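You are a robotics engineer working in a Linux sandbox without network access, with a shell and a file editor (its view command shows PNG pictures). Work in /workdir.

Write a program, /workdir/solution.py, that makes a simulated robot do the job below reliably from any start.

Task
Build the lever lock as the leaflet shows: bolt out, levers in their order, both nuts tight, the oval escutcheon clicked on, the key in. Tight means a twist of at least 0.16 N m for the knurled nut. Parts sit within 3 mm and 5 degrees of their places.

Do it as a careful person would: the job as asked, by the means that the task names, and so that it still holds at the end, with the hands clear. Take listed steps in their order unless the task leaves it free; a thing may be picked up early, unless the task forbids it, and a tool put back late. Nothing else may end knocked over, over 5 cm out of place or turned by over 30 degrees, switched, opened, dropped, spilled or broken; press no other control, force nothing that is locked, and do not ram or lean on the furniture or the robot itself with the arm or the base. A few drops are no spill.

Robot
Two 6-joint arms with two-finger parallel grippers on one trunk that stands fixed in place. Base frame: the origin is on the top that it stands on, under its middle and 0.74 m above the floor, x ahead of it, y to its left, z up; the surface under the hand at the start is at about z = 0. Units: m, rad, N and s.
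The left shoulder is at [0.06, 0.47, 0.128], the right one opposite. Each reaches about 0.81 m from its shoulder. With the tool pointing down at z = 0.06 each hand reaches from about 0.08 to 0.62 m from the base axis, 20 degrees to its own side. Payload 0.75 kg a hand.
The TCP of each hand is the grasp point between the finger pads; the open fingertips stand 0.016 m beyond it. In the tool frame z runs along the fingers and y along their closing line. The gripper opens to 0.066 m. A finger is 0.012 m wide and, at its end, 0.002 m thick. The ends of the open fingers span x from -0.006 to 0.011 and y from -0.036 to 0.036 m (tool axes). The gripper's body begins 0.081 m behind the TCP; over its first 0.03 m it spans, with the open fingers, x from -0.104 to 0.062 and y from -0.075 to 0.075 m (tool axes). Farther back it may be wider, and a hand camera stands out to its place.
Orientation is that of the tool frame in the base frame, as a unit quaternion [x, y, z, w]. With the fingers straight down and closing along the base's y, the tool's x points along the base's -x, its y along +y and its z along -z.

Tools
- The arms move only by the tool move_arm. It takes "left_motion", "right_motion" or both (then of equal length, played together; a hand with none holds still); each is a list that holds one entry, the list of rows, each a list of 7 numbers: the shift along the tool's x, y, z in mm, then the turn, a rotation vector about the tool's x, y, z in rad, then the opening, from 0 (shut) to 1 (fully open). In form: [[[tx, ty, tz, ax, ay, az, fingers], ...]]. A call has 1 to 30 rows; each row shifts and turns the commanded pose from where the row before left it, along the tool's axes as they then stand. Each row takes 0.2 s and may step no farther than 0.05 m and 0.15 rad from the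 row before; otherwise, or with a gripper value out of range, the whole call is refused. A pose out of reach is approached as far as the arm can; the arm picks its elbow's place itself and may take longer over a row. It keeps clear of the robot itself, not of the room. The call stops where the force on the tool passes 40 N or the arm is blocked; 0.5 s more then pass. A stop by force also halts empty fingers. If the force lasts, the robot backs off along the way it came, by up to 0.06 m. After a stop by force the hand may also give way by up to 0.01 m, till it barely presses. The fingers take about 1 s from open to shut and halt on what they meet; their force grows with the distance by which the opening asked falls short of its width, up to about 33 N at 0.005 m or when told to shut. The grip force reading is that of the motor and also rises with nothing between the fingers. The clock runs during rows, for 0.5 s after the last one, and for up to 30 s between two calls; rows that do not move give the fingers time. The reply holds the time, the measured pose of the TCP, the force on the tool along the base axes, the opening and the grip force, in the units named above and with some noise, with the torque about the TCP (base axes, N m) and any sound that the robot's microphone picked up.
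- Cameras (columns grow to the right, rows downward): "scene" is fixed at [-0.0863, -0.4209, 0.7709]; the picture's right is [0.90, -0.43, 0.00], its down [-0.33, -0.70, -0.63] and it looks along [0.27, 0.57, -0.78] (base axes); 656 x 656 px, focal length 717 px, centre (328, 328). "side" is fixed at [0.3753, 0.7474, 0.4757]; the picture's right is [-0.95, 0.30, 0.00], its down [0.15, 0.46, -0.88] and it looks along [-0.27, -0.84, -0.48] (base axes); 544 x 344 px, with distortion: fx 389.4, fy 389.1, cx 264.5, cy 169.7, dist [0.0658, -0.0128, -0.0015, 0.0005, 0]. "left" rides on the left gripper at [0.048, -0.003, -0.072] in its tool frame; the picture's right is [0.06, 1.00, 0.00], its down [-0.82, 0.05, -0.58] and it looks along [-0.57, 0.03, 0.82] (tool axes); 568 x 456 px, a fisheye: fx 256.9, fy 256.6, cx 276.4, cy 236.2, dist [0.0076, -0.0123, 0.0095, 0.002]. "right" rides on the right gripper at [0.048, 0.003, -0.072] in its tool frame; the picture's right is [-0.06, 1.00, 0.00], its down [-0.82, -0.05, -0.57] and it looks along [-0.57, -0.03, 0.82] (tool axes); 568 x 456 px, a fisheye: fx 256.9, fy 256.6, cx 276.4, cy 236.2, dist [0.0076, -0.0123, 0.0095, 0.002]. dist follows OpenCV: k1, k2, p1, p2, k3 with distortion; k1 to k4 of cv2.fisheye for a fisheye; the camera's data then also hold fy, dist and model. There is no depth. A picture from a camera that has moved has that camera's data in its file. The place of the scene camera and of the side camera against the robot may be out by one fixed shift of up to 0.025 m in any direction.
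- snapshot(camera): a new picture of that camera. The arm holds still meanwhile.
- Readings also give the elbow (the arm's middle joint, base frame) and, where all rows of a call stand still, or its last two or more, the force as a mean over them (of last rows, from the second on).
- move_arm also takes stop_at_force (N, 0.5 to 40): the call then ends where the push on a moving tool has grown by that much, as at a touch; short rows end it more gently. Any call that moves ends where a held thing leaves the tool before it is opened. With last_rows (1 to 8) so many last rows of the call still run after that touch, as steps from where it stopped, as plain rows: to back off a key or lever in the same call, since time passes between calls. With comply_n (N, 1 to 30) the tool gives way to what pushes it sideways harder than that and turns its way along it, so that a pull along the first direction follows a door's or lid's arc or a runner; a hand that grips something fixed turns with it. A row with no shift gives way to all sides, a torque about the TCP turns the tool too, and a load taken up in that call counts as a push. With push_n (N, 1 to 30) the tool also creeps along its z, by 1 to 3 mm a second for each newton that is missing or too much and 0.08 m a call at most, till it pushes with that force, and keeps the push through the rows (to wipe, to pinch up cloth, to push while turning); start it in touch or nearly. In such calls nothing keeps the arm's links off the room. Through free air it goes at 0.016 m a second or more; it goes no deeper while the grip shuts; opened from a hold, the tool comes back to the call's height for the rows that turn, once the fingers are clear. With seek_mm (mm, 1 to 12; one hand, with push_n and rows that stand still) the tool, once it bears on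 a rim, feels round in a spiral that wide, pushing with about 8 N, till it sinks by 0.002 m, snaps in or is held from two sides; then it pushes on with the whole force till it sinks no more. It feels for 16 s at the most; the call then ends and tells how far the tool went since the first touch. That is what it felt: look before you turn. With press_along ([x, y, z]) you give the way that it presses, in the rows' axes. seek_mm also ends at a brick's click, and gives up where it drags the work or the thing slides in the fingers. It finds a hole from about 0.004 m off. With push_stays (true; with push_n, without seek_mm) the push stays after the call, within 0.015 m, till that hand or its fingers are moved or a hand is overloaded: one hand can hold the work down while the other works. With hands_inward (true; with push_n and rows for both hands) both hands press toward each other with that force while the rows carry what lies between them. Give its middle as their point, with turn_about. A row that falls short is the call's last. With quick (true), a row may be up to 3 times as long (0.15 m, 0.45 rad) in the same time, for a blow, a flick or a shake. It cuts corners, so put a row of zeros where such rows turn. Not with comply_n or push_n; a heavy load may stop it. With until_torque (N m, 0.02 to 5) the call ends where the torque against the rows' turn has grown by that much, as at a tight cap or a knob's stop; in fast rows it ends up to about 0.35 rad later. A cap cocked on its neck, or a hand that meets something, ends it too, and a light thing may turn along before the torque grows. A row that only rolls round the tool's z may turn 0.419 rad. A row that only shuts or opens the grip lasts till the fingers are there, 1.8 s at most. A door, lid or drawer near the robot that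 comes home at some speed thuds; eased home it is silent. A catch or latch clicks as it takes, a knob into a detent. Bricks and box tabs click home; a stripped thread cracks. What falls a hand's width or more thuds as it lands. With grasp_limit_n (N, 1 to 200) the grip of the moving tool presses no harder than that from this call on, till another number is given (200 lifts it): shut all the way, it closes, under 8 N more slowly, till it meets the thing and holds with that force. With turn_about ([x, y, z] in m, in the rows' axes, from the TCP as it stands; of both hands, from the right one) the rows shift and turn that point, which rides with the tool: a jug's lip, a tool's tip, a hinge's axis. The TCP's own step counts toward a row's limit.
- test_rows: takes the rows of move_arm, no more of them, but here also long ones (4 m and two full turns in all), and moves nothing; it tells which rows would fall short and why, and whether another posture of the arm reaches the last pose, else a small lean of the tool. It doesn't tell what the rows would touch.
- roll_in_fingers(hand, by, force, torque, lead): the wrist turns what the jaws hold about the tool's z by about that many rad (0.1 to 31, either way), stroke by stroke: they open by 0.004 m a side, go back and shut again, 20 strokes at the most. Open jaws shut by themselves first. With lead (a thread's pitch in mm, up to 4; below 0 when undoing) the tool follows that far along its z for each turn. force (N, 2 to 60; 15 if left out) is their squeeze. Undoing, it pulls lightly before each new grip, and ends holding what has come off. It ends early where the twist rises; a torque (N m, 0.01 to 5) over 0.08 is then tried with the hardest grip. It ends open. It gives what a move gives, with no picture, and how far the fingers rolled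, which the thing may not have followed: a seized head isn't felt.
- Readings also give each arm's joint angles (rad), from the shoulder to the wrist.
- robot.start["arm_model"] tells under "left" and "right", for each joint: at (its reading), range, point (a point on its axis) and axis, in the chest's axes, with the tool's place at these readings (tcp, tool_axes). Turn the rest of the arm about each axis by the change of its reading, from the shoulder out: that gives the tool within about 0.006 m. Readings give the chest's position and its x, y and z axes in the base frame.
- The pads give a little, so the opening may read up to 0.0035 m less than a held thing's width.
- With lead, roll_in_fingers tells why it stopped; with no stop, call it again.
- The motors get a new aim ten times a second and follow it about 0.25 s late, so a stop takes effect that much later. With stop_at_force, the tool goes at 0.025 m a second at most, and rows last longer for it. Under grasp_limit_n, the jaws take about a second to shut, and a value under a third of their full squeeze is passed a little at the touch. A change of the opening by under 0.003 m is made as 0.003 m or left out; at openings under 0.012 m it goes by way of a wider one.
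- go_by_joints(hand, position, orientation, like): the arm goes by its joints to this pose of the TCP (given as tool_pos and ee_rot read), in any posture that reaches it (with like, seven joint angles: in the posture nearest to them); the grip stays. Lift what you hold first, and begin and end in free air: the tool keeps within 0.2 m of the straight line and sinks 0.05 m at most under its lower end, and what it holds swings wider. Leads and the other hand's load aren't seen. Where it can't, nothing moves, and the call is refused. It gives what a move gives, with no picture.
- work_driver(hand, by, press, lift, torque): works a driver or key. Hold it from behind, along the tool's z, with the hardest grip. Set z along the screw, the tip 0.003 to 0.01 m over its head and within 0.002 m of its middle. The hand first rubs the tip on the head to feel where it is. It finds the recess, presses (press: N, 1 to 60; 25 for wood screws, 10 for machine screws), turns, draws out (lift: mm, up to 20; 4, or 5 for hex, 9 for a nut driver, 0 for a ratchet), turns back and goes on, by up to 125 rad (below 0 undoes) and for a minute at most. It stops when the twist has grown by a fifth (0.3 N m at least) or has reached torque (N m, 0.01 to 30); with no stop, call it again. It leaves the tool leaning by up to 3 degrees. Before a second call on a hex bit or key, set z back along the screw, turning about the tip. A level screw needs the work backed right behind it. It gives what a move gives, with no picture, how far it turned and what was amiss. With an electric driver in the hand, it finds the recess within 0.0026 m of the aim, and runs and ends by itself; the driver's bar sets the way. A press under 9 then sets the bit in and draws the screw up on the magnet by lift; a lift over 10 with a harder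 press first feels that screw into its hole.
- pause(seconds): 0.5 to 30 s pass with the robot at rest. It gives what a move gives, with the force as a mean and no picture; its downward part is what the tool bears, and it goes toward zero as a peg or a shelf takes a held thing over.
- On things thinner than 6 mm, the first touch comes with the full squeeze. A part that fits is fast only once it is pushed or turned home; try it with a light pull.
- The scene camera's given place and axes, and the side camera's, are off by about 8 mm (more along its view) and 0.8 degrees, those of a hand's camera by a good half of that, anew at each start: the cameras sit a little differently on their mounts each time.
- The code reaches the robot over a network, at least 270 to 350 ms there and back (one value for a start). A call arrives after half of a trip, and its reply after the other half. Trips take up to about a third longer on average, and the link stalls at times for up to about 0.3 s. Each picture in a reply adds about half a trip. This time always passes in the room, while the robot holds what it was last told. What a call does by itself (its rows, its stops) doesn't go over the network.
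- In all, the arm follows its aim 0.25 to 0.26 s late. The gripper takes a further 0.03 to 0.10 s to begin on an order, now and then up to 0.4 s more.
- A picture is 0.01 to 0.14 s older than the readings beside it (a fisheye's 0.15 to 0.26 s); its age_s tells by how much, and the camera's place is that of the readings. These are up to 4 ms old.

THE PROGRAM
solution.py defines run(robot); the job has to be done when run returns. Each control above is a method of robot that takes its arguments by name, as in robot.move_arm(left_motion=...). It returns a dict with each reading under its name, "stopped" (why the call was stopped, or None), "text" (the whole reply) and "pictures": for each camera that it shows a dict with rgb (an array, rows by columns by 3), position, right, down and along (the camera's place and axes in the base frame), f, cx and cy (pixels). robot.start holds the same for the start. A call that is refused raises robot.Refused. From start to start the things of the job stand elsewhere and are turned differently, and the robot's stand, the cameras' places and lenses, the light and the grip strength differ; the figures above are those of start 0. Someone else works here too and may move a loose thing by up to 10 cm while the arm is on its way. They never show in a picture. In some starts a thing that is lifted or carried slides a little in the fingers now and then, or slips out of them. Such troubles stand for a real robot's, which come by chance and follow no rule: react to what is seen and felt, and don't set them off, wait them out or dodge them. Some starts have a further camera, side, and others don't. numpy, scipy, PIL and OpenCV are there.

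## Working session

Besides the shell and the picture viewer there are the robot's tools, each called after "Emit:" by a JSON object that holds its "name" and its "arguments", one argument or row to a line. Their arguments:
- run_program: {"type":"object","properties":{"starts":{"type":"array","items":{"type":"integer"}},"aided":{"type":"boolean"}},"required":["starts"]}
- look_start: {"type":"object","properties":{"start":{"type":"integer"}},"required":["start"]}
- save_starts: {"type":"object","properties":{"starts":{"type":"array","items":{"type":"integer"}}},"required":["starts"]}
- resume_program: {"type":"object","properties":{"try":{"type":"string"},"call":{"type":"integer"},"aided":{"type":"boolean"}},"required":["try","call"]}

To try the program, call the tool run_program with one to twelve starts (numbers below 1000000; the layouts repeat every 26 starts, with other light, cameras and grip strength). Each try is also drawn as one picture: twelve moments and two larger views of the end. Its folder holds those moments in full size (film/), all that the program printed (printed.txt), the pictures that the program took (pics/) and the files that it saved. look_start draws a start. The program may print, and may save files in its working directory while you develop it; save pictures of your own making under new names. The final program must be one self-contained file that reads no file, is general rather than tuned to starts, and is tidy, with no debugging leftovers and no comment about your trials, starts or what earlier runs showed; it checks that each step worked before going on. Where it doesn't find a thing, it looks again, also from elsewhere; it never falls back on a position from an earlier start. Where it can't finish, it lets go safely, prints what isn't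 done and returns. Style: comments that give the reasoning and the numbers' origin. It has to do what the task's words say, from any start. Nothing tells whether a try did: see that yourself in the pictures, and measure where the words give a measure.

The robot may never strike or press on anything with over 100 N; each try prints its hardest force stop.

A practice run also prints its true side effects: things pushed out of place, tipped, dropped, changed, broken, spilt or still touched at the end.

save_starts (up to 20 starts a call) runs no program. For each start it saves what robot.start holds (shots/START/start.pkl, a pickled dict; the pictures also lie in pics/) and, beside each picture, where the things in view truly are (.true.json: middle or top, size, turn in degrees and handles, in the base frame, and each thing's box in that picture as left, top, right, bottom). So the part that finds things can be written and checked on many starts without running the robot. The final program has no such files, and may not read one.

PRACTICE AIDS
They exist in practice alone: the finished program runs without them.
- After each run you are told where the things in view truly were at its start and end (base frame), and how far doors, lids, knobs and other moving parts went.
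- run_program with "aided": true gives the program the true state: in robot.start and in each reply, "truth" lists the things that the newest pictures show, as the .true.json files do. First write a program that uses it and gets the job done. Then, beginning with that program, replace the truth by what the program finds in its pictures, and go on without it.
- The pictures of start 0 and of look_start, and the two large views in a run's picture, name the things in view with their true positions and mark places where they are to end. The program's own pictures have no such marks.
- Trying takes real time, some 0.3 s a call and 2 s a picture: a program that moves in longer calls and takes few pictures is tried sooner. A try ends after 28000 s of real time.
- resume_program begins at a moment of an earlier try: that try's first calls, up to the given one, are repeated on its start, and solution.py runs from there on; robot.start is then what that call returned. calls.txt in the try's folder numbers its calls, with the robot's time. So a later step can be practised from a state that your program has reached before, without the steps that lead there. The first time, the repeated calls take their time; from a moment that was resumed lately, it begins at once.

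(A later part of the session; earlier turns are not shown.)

```bash
cd /workdir && cat src/e_parts.py src/k_planning.py
```

```text
# --------------------------------------------------------------------------------------
# The kit, measured in close hand pictures. The world frame has its origin under the middle
# of the case, on the board; the bolt shoots along +y. Each part's own axes are those of the
# world once it is in its place.
# --------------------------------------------------------------------------------------

TABLE = -12.0                       # the board is 12 mm thick
BOARD = (-141, 129, -300, 300)
FLOOR, RIM = 3.0, 23.0              # heights of the case's floor and of its walls
PIVOT, KEYHOLE, BOSS = (22, -34), (-10, 8), (-16.5, 7.9)
STUDS = [(41, 49), (-34, -48)]
STUD_TOP, PIVOT_TOP = 36.0, 33.0
HOLDER = (-76, -250)                # the hole of the key's holder
PLATE, LEVER = 3.0, 2.5             # thickness of the bolt's plate and of a lever
CAP = 2.0                           # and of the cap's plate
LEAFLET = (193, 420, 265)           # how far it leans back, its width and its height


def case_prisms():
    wall = [(35.6, 62), (48.5, 62), (50, 60.5), (50, -60.5), (48.5, -62), (-48.5, -62), (-50, -60.5), (-50, 60.5),
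            (-48.5, 62), (8.4, 62), (8.4, 59), (-47, 59), (-47, -59), (47, -59), (47, 59), (35.6, 59)]
    prisms = [Prism(wall, FLOOR, RIM), Prism(rounded_box(-50, 50, -62, 62, 2), 0, FLOOR, rims=""),
              Prism(oval(*KEYHOLE, 5.8), FLOOR, 7, [oval(*KEYHOLE, 3)], rims="t"),
              Prism(oval(*PIVOT, 3), FLOOR, 30, rims=""), Prism(oval(*PIVOT, 1.8), 30, PIVOT_TOP, rims="t"),
              Prism(box(36.75, 38.5, -27.8, 7.8), FLOOR, 11.2, rims="tb")]
    for stud in STUDS:
        prisms += [Prism(oval(*stud, 4.1), FLOOR, RIM, rims="t"), Prism(oval(*stud, 2.5), RIM, STUD_TOP, rims="ts")]
    for side in (1, -1):            # the ward block's two pins, and the two ends of the comb's pocket
        prisms += [Prism(oval(-34, 8 + 18 * side, 2.35), FLOOR, 15.5, rims=""),
                   Prism(oval(-34, 8 + 18 * side, 1.3), 15.5, 18, rims="t")]
        end = np.array([(47, 22.85), (38.5, 22.85), (38.5, 17.8), (36.75, 17.8), (36.75, 24.6), (47, 24.6)])
        prisms.append(Prism(end * (1, side) + (0, -10), FLOOR, 19))
    return prisms


def fixture_prisms():
    """The case, the blocks that hold it, the key's holder and the board's label."""
    corner = np.array([(50, 48), (59, 48), (59, 71), (38, 71), (38, 62), (50, 62)])
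    return case_prisms() + [Prism(corner * (a, b), 0, 9, rims="") for a in (1, -1) for b in (1, -1)] + [
        Prism(box(-19, 15, -12, 12) + HOLDER, 0, 26, [box(-16, 5, -5, 5) + HOLDER], rims=""),
        Prism(box(-138, -123.5, 195.5, 293), -1, 0, rims="t", sparse=2)]


def board_prisms():
    """The board, two pegs, and the stands of the escutcheon and of the levers."""
    return [Prism(box(*BOARD), TABLE, 0, rims="tb", sparse=3), Prism(oval(-106, -135, 10, 22), 0, 10, rims=""),
            *(Prism(oval(x, -262, 2, corners=8), 0, 7, rims="") for x in (14, 75)),
            *(Prism(box(x - 6, x + 6, y - 4, y + 56), 0, 10, rims="") for x in (69, -6, -81) for y in (120, 225))]


class Grip:
    """The pads close along `axis` on a part that is `width` wide there, their tips 3 mm beyond
    `centre`. The hand may pitch about that axis, and stay up to `give` mm higher to keep
    clear. A grip that is not `final` only serves to turn the part over or to move it."""

    def __init__(self, centre, axis, width, give, pitches=(0,), final=True, pad=PAD):
        self.width, self.give, self.final = width, give, final
        self.holds = [pose(centre) @ turn(axis, pitch) @ turn(Z, yaw + 90 * axis[0]) @ DOWN @ shift(-pad, 0, 3 - TIP)
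                      for pitch in pitches for yaw in (0, 180)]


ANY_PITCH = np.arange(-180, 180, 7.5)


class Part:
    """`seat` is its place in the lock; it first meets the lock `entry` mm above that, and may be
    let go `drop` mm above it. It shows its `colour` round the point `mark`. `alike` are moves
    after which it is the same, `rests` the ways that it can lie on a flat top."""

    def __init__(self, name, shape, colour, seat, grips, entry, drop, mark=None, alike=(), rests=()):
        self.name, self.shape, self.colour, self.seat = name, shape, colour, seat
        self.grips, self.entry, self.drop = grips, entry, drop
        self.mark = shape.middle if mark is None else np.array(mark, float)
        self.alike, self.rests = [np.eye(4), *alike], [np.eye(4), *rests]
        self.pose = None            # where it was seen last
        self.placed = False         # on or in the lock, though perhaps not yet fast

    def lying(self, turned, spot, level):
        """Its pose when it is turned that way, with its mark over the spot, on a top at that level."""
        x, y, _ = carry(turned, self.mark)
        return shift(spot[0] - x, spot[1] - y, level - carry(turned, self.shape.corners)[:, 2].min()) @ turned

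    def nearest_rest(self, T):
        """What is left of that pose once the nearest way of lying flat is taken out of it."""
        return min((T @ alike @ inverse(rest) for rest in self.rests for alike in self.alike), key=tilt_of)

    def levelled(self, T):
        """That pose; if it is within 4 degrees of lying flat, it is made to lie quite flat."""
        left, middle = self.nearest_rest(T), pose(carry(T, self.shape.middle))
        return middle @ turn(np.cross(left[:3, 2], Z), tilt_of(left)) @ inverse(middle) @ T if tilt_of(left) < 4 else T

    def apart(self, A, B):
        """How far two poses of it differ: (mm, degrees)."""
        middle = pose(self.shape.middle)
        return min((gap(A @ alike @ middle, B @ middle) for alike in self.alike), key=lambda both: both[1])

    @property
    def middle(self):
        return carry(self.pose, self.shape.middle)


def comb():
    # Six bright leaves, one for each lever, show on both sides and leave a dark strip below.
    corners = [(-21, 3), (21, 3), (21, 18), (-21, 18)]
    leaves = [((3.6 * side, *a), (3.6 * side, *b), side * X)
              for side in (1, -1) for a, b in zip(corners, np.roll(corners, 1, 0))]
    return Part("spring comb", Shape([Prism(box(-3.5, 3.5, -22, 22), 0, 19)], leaves, 1.5), "blued",
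                shift(42.75, -10, FLOOR), [Grip((-2.6, 0, 16), Y, 44, 1), Grip((0, 0, 10), Y, 44, 4.5, ANY_PITCH, False)],
                16, 4, alike=[turn(Z, 180)], rests=[turn(Y, 90)])


def ward():
    half = np.array([(-6, 23), (-5, 24), (15, 24), (16, 23), (16, 13.2), (12.6, 11), (8.7, 4.2)])
    outline = np.vstack([half, half[::-1] * (1, -1)])
    shape = Shape([Prism(outline, 0, 16, [oval(0, y, 2.65, corners=16) for y in (18, -18)])], spacing=1.5)
    return Part("ward block", shape, "brass", shift(-34, 8, FLOOR),
                [Grip((4, 0, 10), Y, 48, 3), Grip((5, 0, 8), Y, 48, 4, ANY_PITCH, False)], 15, 2,
                rests=[turn(Y, 90), turn(Y, -90)])


def bolt():
    plate = [(12.75, -6.7), (12.75, 70), (-12.75, 70), (-12.75, 43), (-7.9, 43), (-7.9, 35), (-12.75, 35), (-12.75, -6.7)]
    shape = Shape([Prism(plate, 0, PLATE, [box(-3.4, 3.4, -3.3, 14)], rims="t"), Prism(box(-13, 13, 70, 110), 0, 16),
                   Prism(box(-2.2, 2.2, 45.8, 50.2), PLATE, 26, rims="ts")], spacing=1.5)
    return Part("bolt", shape, "brass", shift(*PIVOT, FLOOR),
                [Grip((0, 90, 9), Y, 40, 3), Grip((0, 105, 11), X, 26, 2),
                 Grip((0, 90, 9), Y, 40, 3, ANY_PITCH, False), Grip((0, 85, 8), X, 26, 4, (-30, -15, 0, 15, 30), False)],
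                PIVOT_TOP - FLOOR, 2, (0, 90, 8), rests=[turn(Y, 90), turn(Y, -90)])


def lever(colour, level, belly, slot):
    """The levers differ in how far their belly stands out and in where the gate's slot is."""
    outline = [(14, 20), (14, 61), (-12, 61), (-belly, 56), (2.9 - belly, 42), (-belly, 28), (-12, 20),
               (-9.1, -4), (-4, -9), (4, -9), (10, -4)]
    gate = [(side * x + (slot if x < 2 else 0), y) for side in (1, -1) for x, y in
            [(4.3, 33.1), (4.3, 38.8), (1.6, 38.8), (1.6, 45.1), (4.3, 45.1), (4.3, 51)][::side]]
    shape = Shape([Prism(outline, 0, LEVER, [oval(0, 0, 3.3), gate], rims="t")],
                  [((14, 27.8, LEVER), (-belly, 27.8, LEVER), Z)], 1.5)
    height = FLOOR + PLATE + level * LEVER
    return Part(colour + " lever", shape, colour, shift(*PIVOT, height),
                [Grip(((14 - belly) / 2, 56, 1.2), X, 14 + belly, 2.3)], PIVOT_TOP - height, 6, (0, 13, LEVER))


def cap():
    a = np.radians(np.linspace(-140, 140, 17))
    keyhole = np.vstack([3.1 * np.c_[np.cos(a), np.sin(a)], [(-2.6, 1.85), (-14.8, 1.85), (-14.8, -1.85), (-2.6, -1.85)]])
    holes = [oval(*stud, 2.9) for stud in STUDS] + [oval(*PIVOT, 3.7), box(18.6, 25.5, -1.9, 17.9)]
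    shape = Shape([Prism(rounded_box(-50, 50, -62, 62, 3), 0, CAP, holes, rims="t"),
                   Prism(oval(*BOSS, 31.4, 18.9, 32), CAP, 13, [keyhole + KEYHOLE]),
                   Prism(oval(*BOSS, 31.4, 18.9, 32), 13, 15, [oval(*BOSS, 29, 17.2, 32)], rims="t")])
    return Part("cap", shape, "steel", shift(z=RIM), [Grip((*BOSS, 8), Y, 37.8, 3)], STUD_TOP - RIM, 1, (0, 0, CAP))


def nut(stud):
    hole = [oval(0, 0, 2.7, corners=16)]
    shape = Shape([Prism(oval(0, 0, 11.7), 5, 14, hole), Prism(oval(0, 0, 5.5, corners=16), 0, 5, hole)], spacing=1.5)
    # The final grip has the nut on the tool's own axis, about which the wrist will turn it.
    return Part("nut", shape, "brass", shift(*stud, RIM + CAP),
                [Grip((0, 0, 9.5), Y, 23.4, 1.5, pad=0), Grip((0, 0, 9.5), Y, 23.4, 3, ANY_PITCH, False)],
                STUD_TOP - RIM - CAP, 0, alike=[turn(Z, a) for a in range(15, 360, 15)], rests=[turn(Y, 90), turn(Y, 180)])


def escutcheon():
    # A shallow, shiny dome: only its outline and its slot show steadily.
    slot = [(*corner, 3) for corner in rounded_box(-9.8, 9.8, -3.3, 3.3, 2.5)]
    shape = Shape([Prism(oval(0, 0, 28.2, 16.6, 32), 0, 1, rims="t"), Prism(oval(0, 0, 22, 11), 1, 3, rims="")],
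                  [(a, b, Z) for a, b in zip(slot, slot[1:] + slot[:1])], 1.5)
    return Part("escutcheon", shape, "steel", shift(*BOSS, RIM + 13), [Grip((0, 0, 1.5), Y, 33, 1.5)], 3, 5,
                alike=[turn(Z, 180)])


def key():
    shape = Shape([Prism(oval(0, 0, 2.5, corners=16), 0, 57, rims="s"),
                   Prism(oval(0, 70, 14, corners=32), -2.2, 2.2, [oval(0, 70, 7)], turn(X, 90)),
                   Prism(box(-14, -2, -1.3, 1.3), 5, 20)], spacing=1.5)
    return Part("key", shape, "steel", shift(*KEYHOLE, FLOOR), [Grip((0, 0, 70), X, 28, 4, ANY_PITCH)],
                RIM + 16 - FLOOR, 3, (0, 0, 60), rests=[turn(X, 90), turn(X, -90)])


def kit():
    """The parts in the order of the leaflet's steps."""
    levers = [("red", 19.0, -1.4), ("white", 13.2, 1.6), ("blue", 16.1, 0.1),
              ("black", 21.0, -2.4), ("green", 14.6, 0.8), ("purple", 17.6, -0.7)]
    return [comb(), ward(), bolt(), *(lever(colour, level, *cut) for level, (colour, *cut) in enumerate(levers)),
            cap(), *map(nut, STUDS), escutcheon(), key()]

# --------------------------------------------------------------------------------------
# Planning: how to take a part, and where to set it down if it has to be taken anew
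# --------------------------------------------------------------------------------------

LOOK = 45                           # the hand looks at a part from this far above its grip
STEEPEST = 54                       # leaning more, the hand's camera would be on the table

# Places on the board and the table where a part may be set down if nothing else lies there.
STAGES = [(-5, -105), (-10, -150), (20, -200), (90, -150), (90, -90), (90, -20), (90, 40), (-95, -60), (-95, 0),
          (-95, 60), (31, 190), (-44, 190), (60, -345), (-20, -345), (-175, 60), (60, 340)]


def upward(tool):
    """The way off a part: as straight up as the pads allow. One mm of height."""
    way = Z - tool[2, 1] * tool[:3, 1]
    return way / way[2]


def above(tool, height):
    return pose(height * upward(tool)) @ tool


def lean_of(tool):
    return 180 - tilt_of(tool)


def strain(arm, tool, height):
    """A cost for the arm's posture at the tool's pose and that high over it; infinite out of reach."""
    q = arm.solve(tool)
    high = None if q is None else arm.solve(above(tool, height), q)
    if high is None or abs(high[5] - q[5]) > 1:
        return np.inf
    return 10 * max(0.7 - high[2], 0) + 10 * max(0.5 - q[4], 0) + 10 * max(abs(q[5]) - 2.8, 0) + lean_of(tool) / 30


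class Take:
    """A way to take a part: `hold` is the tool's pose in the frame of the part once that has
    been turned by `alike`; `put` is where the part is set down, or None if it goes to its seat."""

    def __init__(self, arm, grip, alike, hold, opening, cost):
        self.arm, self.grip, self.alike, self.hold, self.opening, self.cost = arm, grip, alike, hold, opening, cost
        self.put = None


def takes(arm, part, at, relief, rest=None):
    """The ways, best first, in which the arm can take the part at that pose without touching
    anything else, so that it can then be seated or, with `rest`, be set down that way."""
    found = []
    # A round part is taken with level pads; of its turns, every second one is enough.
    is_round = len(part.alike) > 2
    alikes = part.alike[::2] if is_round and abs(at[2, 2]) > 0.95 else part.alike
    for grip in (grip for grip in part.grips if grip.final or rest is not None):
        for hold in (hold for hold in grip.holds if rest is None or lean_of(rest @ hold) < STEEPEST):
            for alike in alikes:
                tool = at @ alike @ hold
                if lean_of(tool) > STEEPEST or abs(tool[2, 1]) > (0.14 if is_round else 0.6):
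                    continue
                for spare in (16, 10, 5, 3):
                    openings = (grip.width - 2, min(grip.width + spare, WIDEST))
                    rise = max(relief.rise(tool, openings, 1) + 0.7, 0)
                    if rise <= grip.give:
                        tool = above(tool, rise)
                        cost = strain(arm, tool, LOOK) + 8 / spare + rise / 3 + 1.5 * (relief.rise(tool, openings, 4) > 0)
                        found.append(Take(arm, grip, alike, inverse(at @ alike) @ tool, openings[1], cost))
                        break
    return sorted((take for take in found if take.cost < np.inf), key=lambda take: take.cost)


def seating(arm, part, hold, width, relief):
    """The best (cost, seat, height of letting go) for a part that is held that way."""
    options = [(np.inf, part.seat, 0)]
    for alike in part.alike:
        tool = part.seat @ alike @ hold
        drop = max(relief.rise(tool, (width - 3, width + 3)) + 0.3, 0)
        if drop <= part.drop + 1 and lean_of(tool) < STEEPEST:
            # The nearer the camera is to the part's origin, its hole or tip, the better it guides.
            far = np.linalg.norm((hold @ arm.mount)[:3, 3])
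            options.append((strain(arm, tool, part.entry + 10) + drop / 3 + far / 15, part.seat @ alike, min(drop, part.drop)))
    return min(options, key=lambda option: option[0])


def setting(arm, put, hold, width, relief):
    """A cost for setting a part down at `put` that is held that way."""
    tool = put @ hold
    drop = max(relief.rise(tool, (width - 3, min(width + 10, WIDEST)), 3) + 0.3, 0)
    return strain(arm, tool, 25) + drop if drop < 2 else np.inf


def stages(part, rest, relief):
    """The poses at which the part can lie on bare, level ground with room round it."""
    for spot in STAGES:
        on_board = beyond_board(np.array(spot)) < 0
        level = 0 if on_board else TABLE
        for yaw in range(0, 360, 30):
            put = part.lying(turn(Z, yaw) @ rest, spot, level)
            corners = carry(put, part.shape.corners)
            if relief.under(corners, 12).max() <= level and (not on_board or beyond_board(corners).max() < -8):
                yield put


def plan_direct(arm, part, at, relief, tries=8):
    """The best way for the arm to take the part from that pose straight to its seat, or None."""
    options = takes(arm, part, at, relief)[:tries]
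    for take in options:
        take.cost += seating(arm, part, take.hold, take.grip.width, relief)[0]
    return min((take for take in options if take.cost < np.inf), key=lambda take: take.cost, default=None)


def plan_staging(scene, part, rest, relief):
    """The best way to set the part down in that rest, at a place from which it can go on."""
    upright = tilt_of(rest) < 45
    firsts = [take for arm in scene.arms for take in takes(arm, part, part.pose, relief, rest)[:5]]
    best, known = None, {}
    for put in stages(part, rest, relief) if firsts else ():
        cost, take = min(((take.cost + setting(take.arm, put, take.hold, take.grip.width, relief), take)
                          for take in firsts), key=lambda option: option[0])
        if cost >= (best[0] if best else np.inf):
            continue
        # An upright round part is the same at any turn, so its place alone tells what can follow.
        key = np.round(put[:3, 3] if upright and len(part.alike) > 2 else put, 1).tobytes()
        if key not in known:
            nexts = [plan_direct(scene.left, part, put, relief, 1)] if upright else \
                    [take for arm in scene.arms for take in takes(arm, part, put, relief, np.eye(4))]
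            known[key] = min((take.cost for take in nexts if take), default=np.inf)
        if cost + known[key] < (best[0] if best else np.inf):
            best = cost + known[key], take, put
    if best:
        best[1].put = best[2]
        return best[1]


def plan(scene, part):
    """The next take. The left hand seats every part. One that it cannot reach, or that lies the
    wrong way, is first set down elsewhere; leaning from one side to the other in between, a
    hand turns it by up to a quarter turn. Where even that fails, it is moved as it lies."""
    relief = scene.relief(part)
    take = plan_direct(scene.left, part, part.pose, relief)
    for rest in sorted(part.rests, key=tilt_of):
        take = take or plan_staging(scene, part, rest, relief)
    if take is None:
        raise Trouble("no way to take the " + part.name)
    return take
```

Emit:
{"name": "run_program", "arguments": {
  "starts": [8,9,1,2,3,4],
  "aided": true
}}

```text
start 8: the program ran to its end; ended at 1111 s after 397 calls; force stops 0; side effects: none; picture: runs/016_start8/film.png
truly, at the start (base frame, m): lock bolt middle [0.39, 0.006, 0.025], turned 21.0 degrees; red-tipped lever middle [0.328, 0.276, 0.023], turned -90.0 degrees; white-tipped lever middle [0.181, 0.276, 0.023], turned -90.0 degrees; blue-tipped lever middle [0.254, 0.381, 0.023], turned -90.0 degrees; black-tipped lever middle [0.327, 0.381, 0.023], turned -90.0 degrees; green-tipped lever middle [0.18, 0.381, 0.023], turned -90.0 degrees; purple-tipped lever middle [0.253, 0.276, 0.023], turned -90.0 degrees; spring comb middle [0.43, 0.121, 0.01], turned -62.0 degrees; ward block middle [0.226, -0.168, 0.02], turned 166.0 degrees; lock cap middle [0.256, -0.02, 0.019], turned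 -90.0 degrees; six-lever key middle [0.183, -0.12, 0.054], turned -90.0 degrees; knurled nut middle [0.439, -0.121, 0.007], turned -13.0 degrees; knurled nut middle [0.283, -0.143, 0.019], turned 64.0 degrees; oval escutcheon middle [0.155, -0.005, 0.024], turned 0.0 degrees; lever lock case middle [0.261, 0.13, 0.03], turned -90.0 degrees; lock kit board middle [0.255, 0.13, 0.019], turned -90.0 degrees
truly, at the end (base frame, m): lock bolt middle [0.389, 0.005, 0.025], turned 22.0 degrees; red-tipped lever middle [0.327, 0.276, 0.023], turned -90.0 degrees; white-tipped lever middle [0.18, 0.276, 0.023], turned -90.0 degrees; blue-tipped lever middle [0.253, 0.381, 0.023], turned -90.0 degrees; black-tipped lever middle [0.326, 0.381, 0.023], turned -90.0 degrees; green-tipped lever middle [0.179, 0.381, 0.023], turned -90.0 degrees; purple-tipped lever middle [0.252, 0.276, 0.023], turned -90.0 degrees; spring comb middle [0.355, 0.099, 0.016], turned 30.0 degrees; ward block middle [0.225, -0.169, 0.02], turned 166.0 degrees; lock cap middle [0.255, -0.02, 0.019], turned -90.0 degrees; six-lever key middle [0.182, -0.12, 0.054], turned -90.0 degrees; knurled nut middle [0.439, -0.121, 0.007], turned -13.0 degrees; knurled nut middle [0.282, -0.143, 0.019], turned 64.0 degrees; oval escutcheon middle [0.154, -0.005, 0.024], turned 0.0 degrees; lever lock case middle [0.26, 0.13, 0.03], turned -90.0 degrees; lock kit board middle [0.254, 0.13, 0.019], turned -90.0 degrees
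[32] Trouble: the spring comb cannot be seated as it is held
[207] Trouble: the spring comb does not go in
[315] Trouble: no clear way for the right hand
[334] Trouble: no clear way for the right hand
[388] Trouble: the spring comb cannot be seated as it is held
[396] Trouble: out of the left arm's reach
[397] Trouble: out of the left arm's reach
[397] Not done: spring comb, ward block, bolt, red lever, white lever, blue lever, black lever, green lever, purple lever, cap, nut, nut, escutcheon, key
calls 397 secs 1653

start 9: the program ran to its end; ended at 1581 s after 542 calls; force stops 0; side effects: none; picture: runs/016_start9/film.png
truly, at the start (base frame, m): lock bolt middle [0.355, -0.002, 0.025], turned -90.0 degrees; red-tipped lever middle [0.328, 0.276, 0.023], turned -90.0 degrees; white-tipped lever middle [0.181, 0.276, 0.023], turned -90.0 degrees; blue-tipped lever middle [0.254, 0.381, 0.023], turned -90.0 degrees; black-tipped lever middle [0.327, 0.381, 0.023], turned -90.0 degrees; green-tipped lever middle [0.18, 0.381, 0.023], turned -90.0 degrees; purple-tipped lever middle [0.253, 0.276, 0.023], turned -90.0 degrees; spring comb middle [0.379, 0.226, 0.022], turned -37.0 degrees; ward block middle [0.127, 0.295, 0.02], turned 89.0 degrees; lock cap middle [0.256, -0.02, 0.019], turned -90.0 degrees; six-lever key middle [0.183, -0.12, 0.054], turned -90.0 degrees; knurled nut middle [0.247, -0.144, 0.019], turned -118.0 degrees; knurled nut middle [0.416, -0.117, 0.007], turned -161.0 degrees; oval escutcheon middle [0.155, -0.005, 0.024], turned 0.0 degrees; lock leaflet middle [0.539, 0.182, 0.133], turned -83.0 degrees; lever lock case middle [0.261, 0.13, 0.03], turned -90.0 degrees
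truly, at the end (base frame, m): lock bolt middle [0.355, -0.003, 0.025], turned -90.0 degrees; red-tipped lever middle [0.327, 0.276, 0.023], turned -90.0 degrees; white-tipped lever middle [0.18, 0.276, 0.023], turned -90.0 degrees; blue-tipped lever middle [0.254, 0.381, 0.023], turned -90.0 degrees; black-tipped lever middle [0.326, 0.381, 0.023], turned -90.0 degrees; green-tipped lever middle [0.18, 0.381, 0.023], turned -90.0 degrees; purple-tipped lever middle [0.253, 0.276, 0.023], turned -90.0 degrees; spring comb middle [0.346, 0.11, 0.016], turned -120.0 degrees; ward block middle [0.127, 0.294, 0.02], turned 89.0 degrees; lock cap middle [0.256, -0.02, 0.019], turned -90.0 degrees; six-lever key middle [0.183, -0.12, 0.054], turned -90.0 degrees; knurled nut middle [0.247, -0.144, 0.019], turned -118.0 degrees; knurled nut middle [0.416, -0.117, 0.007], turned -161.0 degrees; oval escutcheon middle [0.155, -0.005, 0.024], turned 0.0 degrees; lock leaflet middle [0.539, 0.182, 0.133], turned -83.0 degrees; lever lock case middle [0.26, 0.129, 0.03], turned -90.0 degrees
[34] Trouble: the spring comb cannot be seated as it is held
[119] Trouble: the spring comb cannot be seated as it is held
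[299] Trouble: the spring comb does not come to lie upright
[314] Trouble: the fingers do not get down beside the spring comb
[404] Trouble: the spring comb cannot be seated as it is held
[529] Trouble: the spring comb cannot be seated as it is held
[542] Not done: spring comb, ward block, bolt, red lever, white lever, blue lever, black lever, green lever, purple lever, cap, nut, nut, escutcheon, key
calls 542 secs 2061

start 1: the program ran to its end; ended at 167 s after 53 calls; force stops 0; side effects: none; picture: runs/016_start1/film.png
truly, at the start (base frame, m): lock bolt middle [0.356, 0.212, 0.018], turned 92.0 degrees; red-tipped lever middle [0.277, 0.226, 0.023], turned -90.0 degrees; white-tipped lever middle [0.13, 0.226, 0.023], turned -90.0 degrees; blue-tipped lever middle [0.204, 0.331, 0.023], turned -90.0 degrees; black-tipped lever middle [0.276, 0.331, 0.023], turned -90.0 degrees; green-tipped lever middle [0.13, 0.331, 0.023], turned -90.0 degrees; purple-tipped lever middle [0.203, 0.226, 0.023], turned -90.0 degrees; spring comb middle [0.357, 0.13, 0.011], turned 152.0 degrees; ward block middle [0.119, 0.042, 0.02], turned 111.0 degrees; lock cap middle [0.206, -0.07, 0.019], turned -90.0 degrees; six-lever key middle [0.133, -0.17, 0.054], turned -90.0 degrees; knurled nut middle [0.328, -0.169, 0.019], turned 53.0 degrees; knurled nut middle [0.382, -0.149, 0.007], turned 12.0 degrees; oval escutcheon middle [0.105, -0.055, 0.024], turned 0.0 degrees; lever lock case middle [0.211, 0.08, 0.03], turned -90.0 degrees; lock kit board middle [0.205, 0.08, 0.019], turned -90.0 degrees
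truly, at the end (base frame, m): lock bolt middle [0.356, 0.212, 0.018], turned 92.0 degrees; red-tipped lever middle [0.277, 0.226, 0.023], turned -90.0 degrees; white-tipped lever middle [0.13, 0.226, 0.023], turned -90.0 degrees; blue-tipped lever middle [0.204, 0.331, 0.023], turned -90.0 degrees; black-tipped lever middle [0.276, 0.331, 0.023], turned -90.0 degrees; green-tipped lever middle [0.13, 0.331, 0.023], turned -90.0 degrees; purple-tipped lever middle [0.203, 0.226, 0.023], turned -90.0 degrees; spring comb middle [0.357, 0.13, 0.011], turned 152.0 degrees; ward block middle [0.119, 0.042, 0.02], turned 111.0 degrees; lock cap middle [0.206, -0.07, 0.019], turned -90.0 degrees; six-lever key middle [0.133, -0.17, 0.054], turned -90.0 degrees; knurled nut middle [0.328, -0.169, 0.019], turned 53.0 degrees; knurled nut middle [0.382, -0.149, 0.007], turned 12.0 degrees; oval escutcheon middle [0.105, -0.055, 0.024], turned 0.0 degrees; lock leaflet middle [0.509, 0.165, 0.133], turned -83.0 degrees; lever lock case middle [0.211, 0.08, 0.03], turned -90.0 degrees
[23] Trouble: no clear way for the left hand
[29] Trouble: no clear way for the left hand
[33] Trouble: no way to take the spring comb
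[39] Trouble: no clear way for the left hand
[45] Trouble: no clear way for the left hand
[49] Trouble: no clear way for the left hand
[53] Not done: spring comb, ward block, bolt, red lever, white lever, blue lever, black lever, green lever, purple lever, cap, nut, nut, escutcheon, key
calls 53 secs 252

start 2: the program ran to its end; ended at 219 s after 56 calls; force stops 0; side effects: none; picture: runs/016_start2/film.png
truly, at the start (base frame, m): lock bolt middle [0.355, -0.003, 0.025], turned -90.0 degrees; red-tipped lever middle [0.328, 0.276, 0.023], turned -90.0 degrees; white-tipped lever middle [0.181, 0.276, 0.023], turned -90.0 degrees; blue-tipped lever middle [0.254, 0.381, 0.023], turned -90.0 degrees; black-tipped lever middle [0.327, 0.381, 0.023], turned -90.0 degrees; green-tipped lever middle [0.18, 0.381, 0.023], turned -90.0 degrees; purple-tipped lever middle [0.253, 0.276, 0.023], turned -90.0 degrees; spring comb middle [0.414, -0.037, 0.004], turned 25.0 degrees; ward block middle [0.17, 0.071, 0.02], turned 102.0 degrees; lock cap middle [0.256, -0.02, 0.019], turned -90.0 degrees; six-lever key middle [0.183, -0.12, 0.054], turned -90.0 degrees; knurled nut middle [0.363, -0.134, 0.019], turned -123.0 degrees; knurled nut middle [0.283, -0.178, 0.012], turned 159.0 degrees; oval escutcheon middle [0.155, -0.005, 0.024], turned 0.0 degrees; lever lock case middle [0.261, 0.13, 0.03], turned -90.0 degrees; lock kit board middle [0.255, 0.13, 0.019], turned -90.0 degrees
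truly, at the end (base frame, m): lock bolt middle [0.355, -0.003, 0.025], turned -90.0 degrees; red-tipped lever middle [0.328, 0.276, 0.023], turned -90.0 degrees; white-tipped lever middle [0.181, 0.276, 0.023], turned -90.0 degrees; blue-tipped lever middle [0.254, 0.381, 0.023], turned -90.0 degrees; black-tipped lever middle [0.327, 0.381, 0.023], turned -90.0 degrees; green-tipped lever middle [0.18, 0.381, 0.023], turned -90.0 degrees; purple-tipped lever middle [0.253, 0.276, 0.023], turned -90.0 degrees; spring comb middle [0.414, -0.037, 0.004], turned 25.0 degrees; ward block middle [0.17, 0.071, 0.02], turned 102.0 degrees; lock cap middle [0.256, -0.02, 0.019], turned -90.0 degrees; six-lever key middle [0.183, -0.12, 0.054], turned -90.0 degrees; knurled nut middle [0.363, -0.134, 0.019], turned -123.0 degrees; knurled nut middle [0.283, -0.178, 0.012], turned 159.0 degrees; oval escutcheon middle [0.155, -0.005, 0.024], turned 0.0 degrees; lever lock case middle [0.261, 0.13, 0.03], turned -90.0 degrees; lock kit board middle [0.255, 0.13, 0.019], turned -90.0 degrees
[21] Trouble: no way to take the spring comb
[29] Trouble: no way to take the spring comb
[33] Trouble: no way to take the spring comb
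[37] Trouble: no way to take the spring comb
[41] Trouble: no way to take the spring comb
[53] Trouble: no way to take the spring comb
[56] Not done: spring comb, ward block, bolt, red lever, white lever, blue lever, black lever, green lever, purple lever, cap, nut, nut, escutcheon, key
calls 56 secs 286

start 3: the program ran to its end; ended at 1325 s after 465 calls; force stops 1, the hardest at 41 N; side effects: ll springs is still touched; picture: runs/016_start3/film.png
truly, at the start (base frame, m): lock bolt middle [0.382, 0.005, 0.025], turned 104.0 degrees; red-tipped lever middle [0.328, 0.276, 0.023], turned -90.0 degrees; white-tipped lever middle [0.181, 0.276, 0.023], turned -90.0 degrees; blue-tipped lever middle [0.254, 0.381, 0.023], turned -90.0 degrees; black-tipped lever middle [0.327, 0.381, 0.023], turned -90.0 degrees; green-tipped lever middle [0.18, 0.381, 0.023], turned -90.0 degrees; purple-tipped lever middle [0.253, 0.276, 0.023], turned -90.0 degrees; spring comb middle [0.402, 0.095, 0.017], turned 173.0 degrees; ward block middle [0.148, 0.157, 0.02], turned 153.0 degrees; lock cap middle [0.256, -0.02, 0.019], turned -90.0 degrees; six-lever key middle [0.183, -0.12, 0.054], turned -90.0 degrees; knurled nut middle [0.342, -0.157, 0.019], turned 50.0 degrees; knurled nut middle [0.249, -0.213, 0.007], turned 103.0 degrees; oval escutcheon middle [0.155, -0.005, 0.024], turned 0.0 degrees; lever lock case middle [0.261, 0.13, 0.03], turned -90.0 degrees; lock kit board middle [0.255, 0.13, 0.019], turned -90.0 degrees
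truly, at the end (base frame, m): lock bolt middle [0.382, 0.005, 0.025], turned 104.0 degrees; red-tipped lever middle [0.327, 0.276, 0.023], turned -90.0 degrees; white-tipped lever middle [0.182, 0.274, 0.023], turned -92.0 degrees; blue-tipped lever middle [0.254, 0.381, 0.023], turned -90.0 degrees; black-tipped lever middle [0.326, 0.381, 0.023], turned -90.0 degrees; green-tipped lever middle [0.18, 0.381, 0.023], turned -90.0 degrees; purple-tipped lever middle [0.253, 0.276, 0.023], turned -90.0 degrees; spring comb middle [0.086, 0.185, 0.063], turned 120.0 degrees; ward block middle [0.155, 0.153, 0.02], turned 160.0 degrees; lock cap middle [0.256, -0.02, 0.019], turned -90.0 degrees; six-lever key middle [0.183, -0.12, 0.054], turned -90.0 degrees; knurled nut middle [0.342, -0.157, 0.019], turned 50.0 degrees; knurled nut middle [0.249, -0.213, 0.007], turned 103.0 degrees; oval escutcheon middle [0.155, -0.005, 0.024], turned 0.0 degrees; lock kit board middle [0.255, 0.13, 0.019], turned -90.0 degrees; lever lock case middle [0.26, 0.13, 0.03], turned -90.0 degrees
[56] Trouble: the spring comb cannot be seated as it is held
[102] Trouble: the spring comb cannot be seated as it is held
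[192] Trouble: the left hand was stopped
[366] Trouble: the spring comb does not come to lie upright
[461] Trouble: the left hand was stopped
[463] Trouble: no clear way for the left hand
[465] Trouble: no clear way for the left hand
[465] Not done: spring comb, ward block, bolt, red lever, white lever, blue lever, black lever, green lever, purple lever, cap, nut, nut, escutcheon, key
calls 465 secs 1795

start 4: the program ran to its end; ended at 751 s after 264 calls; force stops 0; side effects: none; picture: runs/016_start4/film.png
truly, at the start (base frame, m): lock bolt middle [0.406, -0.014, 0.018], turned -89.0 degrees; red-tipped lever middle [0.328, 0.276, 0.023], turned -90.0 degrees; white-tipped lever middle [0.181, 0.276, 0.023], turned -90.0 degrees; blue-tipped lever middle [0.254, 0.381, 0.023], turned -90.0 degrees; black-tipped lever middle [0.327, 0.381, 0.023], turned -90.0 degrees; green-tipped lever middle [0.18, 0.381, 0.023], turned -90.0 degrees; purple-tipped lever middle [0.253, 0.276, 0.023], turned -90.0 degrees; spring comb middle [0.403, 0.345, 0.01], turned -94.0 degrees; ward block middle [0.106, 0.325, 0.015], turned -144.0 degrees; lock cap middle [0.258, -0.013, 0.019], turned 88.0 degrees; six-lever key middle [0.183, -0.12, 0.054], turned -90.0 degrees; knurled nut middle [0.274, -0.203, 0.007], turned 25.0 degrees; knurled nut middle [0.421, -0.136, 0.007], turned -28.0 degrees; oval escutcheon middle [0.155, -0.005, 0.024], turned 0.0 degrees; lever lock case middle [0.261, 0.13, 0.03], turned -90.0 degrees; lock kit board middle [0.255, 0.13, 0.019], turned -90.0 degrees
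truly, at the end (base frame, m): lock bolt middle [0.406, -0.014, 0.018], turned -90.0 degrees; red-tipped lever middle [0.327, 0.276, 0.023], turned -90.0 degrees; white-tipped lever middle [0.18, 0.276, 0.023], turned -90.0 degrees; blue-tipped lever middle [0.254, 0.381, 0.023], turned -90.0 degrees; black-tipped lever middle [0.326, 0.381, 0.023], turned -90.0 degrees; green-tipped lever middle [0.18, 0.381, 0.023], turned -90.0 degrees; purple-tipped lever middle [0.253, 0.276, 0.023], turned -90.0 degrees; spring comb middle [0.349, -0.013, 0.016], turned 0.0 degrees; ward block middle [0.105, 0.325, 0.015], turned -143.0 degrees; lock cap middle [0.258, -0.013, 0.019], turned 88.0 degrees; six-lever key middle [0.183, -0.12, 0.054], turned -90.0 degrees; knurled nut middle [0.274, -0.203, 0.007], turned 25.0 degrees; knurled nut middle [0.421, -0.136, 0.007], turned -28.0 degrees; oval escutcheon middle [0.155, -0.005, 0.024], turned 0.0 degrees; lock leaflet middle [0.547, 0.208, 0.133], turned -92.0 degrees; lever lock case middle [0.26, 0.13, 0.03], turned -90.0 degrees
[28] Trouble: the spring comb cannot be seated as it is held
[31] Trouble: the left hand was stopped on its way
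[65] Trouble: the spring comb cannot be seated as it is held
[115] Trouble: the spring comb cannot be seated as it is held
[196] Trouble: the spring comb cannot be seated as it is held
[252] Trouble: the spring comb cannot be seated as it is held
[264] Not done: spring comb, ward block, bolt, red lever, white lever, blue lever, black lever, green lever, purple lever, cap, nut, nut, escutcheon, key
calls 264 secs 1044
```

```bash
cd /workdir && sed -n '/=====/,$p' runs/016_start8/notes.txt | cut -c1-230 | head -90
```

```text
[19] ===== spring comb 154 s
[19] -- find
[20] move 316.8 miss [ 0.58 -0.32 -3.25] 0.80deg F [-0.7, -0.7, -0.5] open 66.0
[21]   world 0.92 n81 jump [ 0.53 -0.63 -0.18  0.01 -0.05  0.17]
[21]   examine spring comb at [171. -10.  -3.] 1 [(0.82, 0), (0.82, 0), (0.6, 90), (0.59, 89)] | err [0.6 1.4 0.2] yaw -0.2 tilt 0.5/0
[21] inspect spring comb True [169.6  -7.6  -1.8] y28 t0
[21] take left 8.5 lean 0 [ -5.75   0.    29.   180.    -0.    -0.  ] 60 None 0.2s
[21] -- pick
[23] move 15.6 miss [-1.    0.01 -5.57] 0.43deg F [0.7, -1.5, -0.4] open 60.1
[24]   world 0.63 n418 jump [ 0.22  0.54  1.73  0.02  0.13 -0.23]
[24]   track spring comb 0.59 n166 d [-0.77  0.15  0.25  0.13  1.09 -0.15] | err [0.1 1.3 0.5] yaw -0.3 tilt 1.1/0
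[24]   rating 0.64
[25] move 25.4 miss [ 1.11 -1.13  2.88] 0.72deg F [1.9, -2.1, 0.6] open 60.1
[26]   world 0.65 n382 jump [ 0.04 -0.09  0.37  0.08  0.07 -0.01]
[26]   track spring comb 0.58 n168 d [-0.4  -0.13 -0.62  0.09  1.37  0.04] | err [-0.   1.  -0.1] yaw -0.3 tilt 1.4/0
[27] move 15.2 miss [-0.41  1.43  0.7 ] 0.45deg F [-0.7, 0.9, -0.6] open 60.1
[28] move 1.6 miss [ 1.53 -0.42  0.25] 0.39deg F [0.8, -0.9, 0.1] open 60.1
[29] move 1.6 miss [-0.07 -0.56  0.26] 0.35deg F [1.5, -1.8, -1.1] open 60.1
[30] grip 0 -> 42.8 33.0
[31] move 20.0 miss [-0.2   1.15 -4.64] 0.62deg F [1.3, -2.6, -1.7] open 42.8
[32]   world 0.67 n300 jump [-0.12  0.23 -0.29 -0.03  0.03 -0.01]
[32]   hand spring comb 0.82 n81 SLID d [-5.01  0.06  2.99  0.28 26.46  0.01] seat [119.07  -1.08   1.91  -6.26  26.03  27.54] | err [-2.4 -1.1  0.4] yaw 0.0 tilt 26.5/1
[32] -- lead_in
[32] PRINT Trouble: the spring comb cannot be seated as it is held
[32] -- put_away
[33] move 39.7 miss [-0.83  0.31 -1.95] 0.32deg F [-0.4, 1.0, -0.4] open 42.8
[34]   world 0.64 n336 jump [ 0.54 -0.27  0.14  0.06  0.03  0.01]
[34]   hand spring comb 0.88 n81  d [-0.11  0.02  0.12  0.07  0.03 -0.01] seat [118.73  -0.39  39.68  -5.98  26.2   27.51] | err [-3.7 -1.5  1.2] yaw 0.0 tilt 26.6/1
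[34] -- set_down
[35] move 90.4 miss [ 1.83 -0.53  1.44] 0.68deg F [1.8, -1.9, -1.1] open 42.8
[36]   world 0.69 n386 jump [ 0.41  1.02 -1.56 -0.27  0.29  0.13]
[36]   hand spring comb 0.94 n81  d [ 0.18 -0.01 -0.13 -0.06  0.09 -0.03] seat [ 49.69 -11.77  11.97  -0.21  -0.86  29.57] | err [-2.7 -1.8 -0.5] yaw 0.6 tilt 0.9/27
[37] move 10.2 miss [0.07 0.6  4.15] 0.42deg F [-0.2, 2.7, -0.4] open 42.8
[38] move 4.2 miss [-0.39 -0.53  0.08] 0.22deg F [-0.6, 0.6, -0.1] open 42.8
[39] move 6.1 miss [ 0.51 -2.22  2.21] 0.63deg F [0.4, -0.2, -0.5] open 42.8
[40] grip 54 -> 53.8 0.0
[41] move 35.0 miss [-1.01 -0.25 -1.46] 0.37deg F [0.8, -0.9, -0.5] open 53.8
[42] grip 66.0 -> 65.8 0.0
[42] -- put_away
[42] -- find
[43] move 11.6 miss [-0.14  1.83 -0.54] 0.42deg F [0.6, 0.0, -0.3] open 65.8
[44]   world 0.68 n620 jump [0.6  0.03 0.4  0.19 0.14 0.02]
[44]   examine spring comb at [ 90. -20.  10.] 1 [(0.82, 90), (0.73, 89), (0.59, 89), (0.48, 1)] | err [ 0.1  0.5 -0.6] yaw 179.8 tilt 90.1/90
[46] move 9.2 miss [-0.29  1.11  0.22] 0.07deg F [-0.9, 1.1, -0.7] open 65.8
[47]   world 0.66 n682 jump [ 0.97  1.   -0.21 -0.1   0.31  0.05]
[47]   examine spring comb at [ 90. -20.  10.] 2 [(0.77, 90), (0.65, 89), (0.56, 89), (0.49, 0)] | err [ 0.1  0.5 -0.7] yaw 179.8 tilt 90.4/90
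[47] inspect spring comb True [ 86.1 -24.5   3.3] y-150 t90
[47] take left 0.6 lean 0 [-13.43   0.    13.15   0.    90.    -0.  ] 60 [ 85.25 -28.23   3.5  -46.72  80.93  46.72] 7.2s
[47] -- pick
[48] move 14.4 miss [-0.07 -0.43  1.63] 0.43deg F [-1.6, 1.1, 0.3] open 59.8
[49]   world 0.66 n532 jump [ 0.34 -0.64  0.    0.12  0.03 -0.04]
[49]   track spring comb 0.58 n188 d [ 0.1   0.1   0.11  0.09  0.39 -0.1 ] | err [ 0.   0.3 -0.9] yaw 179.5 tilt 90.4/90
[49]   rating 0.70
[50] move 34.8 miss [ 1.52 -0.59  0.93] 0.14deg F [0.7, -1.5, 0.2] open 59.8
[51]   world 0.67 n426 jump [-0.43  0.01  0.22  0.04 -0.   -0.01]
[51]   track spring comb 0.47 n186 d [ 0.15 -0.2   0.16  0.09  0.27 -0.08] | err [-0.2  0.4 -1.1] yaw 179.4 tilt 90.3/90
[52] move 13.0 miss [-0.52 -0.87  0.24] 0.33deg F [0.5, -1.7, 0.6] open 59.9
[53] move 1.0 miss [-1.04 -0.39  0.32] 0.32deg F [-1.1, 0.6, 0.1] open 59.8
[54] move 1.2 miss [-0.53 -0.28  0.12] 0.12deg F [-0.2, 0.2, 0.1] open 59.8
[55] grip 0 -> 42.8 32.7
[56] move 20.0 miss [-0.68  1.13 -3.95] 0.45deg F [-0.3, 0.4, -1.4] open 42.8
[57]   world 0.67 n425 jump [ 0.18 -0.18 -0.1   0.04  0.01 -0.01]
[57]   hand spring comb 0.87 n136 SLID d [  8.23   0.12  -0.05   0.08 -30.31   0.09] seat [ 48.82  -9.34  20.64 139.89  37.41 -80.5 ] | err [-0.6 -0.4 -1.2] yaw 179.0 tilt 120.3/90
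[57] -- set_down
[60] move 7.5 miss [ 1.66 -0.57  2.06] 0.14deg F [0.2, -0.4, -0.8] open 42.8
[61]   world 0.62 n372 jump [ 1.01 -0.32 -0.61  0.23  0.2   0.16]
[61]   hand spring comb 0.95 n71 SLID d [  3.19   0.01   2.76   0.05 -27.26  -0.24] seat [ 42.47 -22.21  21.58 -60.11 105.21  36.39] | err [-1.5 -2.   3.2] yaw 179.4 tilt 117.6/60
[62] move 13.2 miss [ 3.14 -1.45 10.11] 0.85deg F [-0.9, 1.2, 7.2] open 42.8
[63] move 10.7 miss [ 3.07 -1.48 10.27] 1.10deg F [0.2, 0.9, 15.0] open 42.8
[64] move 3.6 miss [ 2.44 -1.23 -1.75] 0.74deg F [2.7, 1.1, 6.0] open 42.8
[65] grip 54 -> 52.6 0.0
[66] move 35.0 miss [ -5.29   0.88 -16.72] 1.73deg F [-0.6, 1.1, -0.3] open 53.8
[67] move 17.6 miss [-1.39 -0.55 -3.82] 0.62deg F [1.1, -2.2, 0.2] open 53.8
[68] grip 66.0 -> 65.8 0.1
[68] -- find
[69] move 15.1 miss [-2.45 -0.06 -0.91] 0.57deg F [-0.3, 0.4, -0.4] open 65.8
[70]   world 0.74 n578 jump [ 0.48 -0.36  0.57 -0.05  0.17  0.04]
[70]   examine spring comb at [ 90. -20.   4.] 1 [(0.94, 90), (0.84, 89), (0.69, 89), (0.56, 0)] | err [ 1.   0.5 -1.7] yaw -179.8 tilt 90.2/90
[70] inspect spring comb True [100.  -13.5   2.3] y59 t90
[70] take left 3.0 lean 38 [-12.19   0.    20.41  -0.   127.5    0.  ] 60 [-95. -60.   0.   0.   0. -30.] 1.4s
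[70] -- pick
[71] move 20.1 miss [-0.5   0.36  2.  ] 0.56deg F [0.1, -0.1, -1.0] open 59.8
[72]   world 0.70 n651 jump [-0.06  0.62  1.32 -0.19  0.2  -0.25]
[72]   track spring comb 0.66 n189 d [ 0.2  -0.16 -0.97  0.04  0.01  0.02] | err [ 0.6 -0.4 -1.9] yaw -179.8 tilt 90.0/90
[72]   rating 1.00
[73] move 34.1 miss [-0.17  0.72  0.02] 0.17deg F [0.2, 0.6, 0.5] open 59.8
[74]   world 0.69 n611 jump [ 0.17 -0.19  0.13  0.04  0.09 -0.05]
[74]   track spring comb 0.62 n189 d [ 0.01  1.01  0.09 -0.15  0.46 -0.07] | err [-0.2  0.2 -2. ] yaw -179.7 tilt 90.5/90
[75] move 12.1 miss [ 0.26 -0.16  0.86] 0.23deg F [-1.6, 1.5, 0.1] open 59.8
[76] grip 0 -> 42.8 33.1
```

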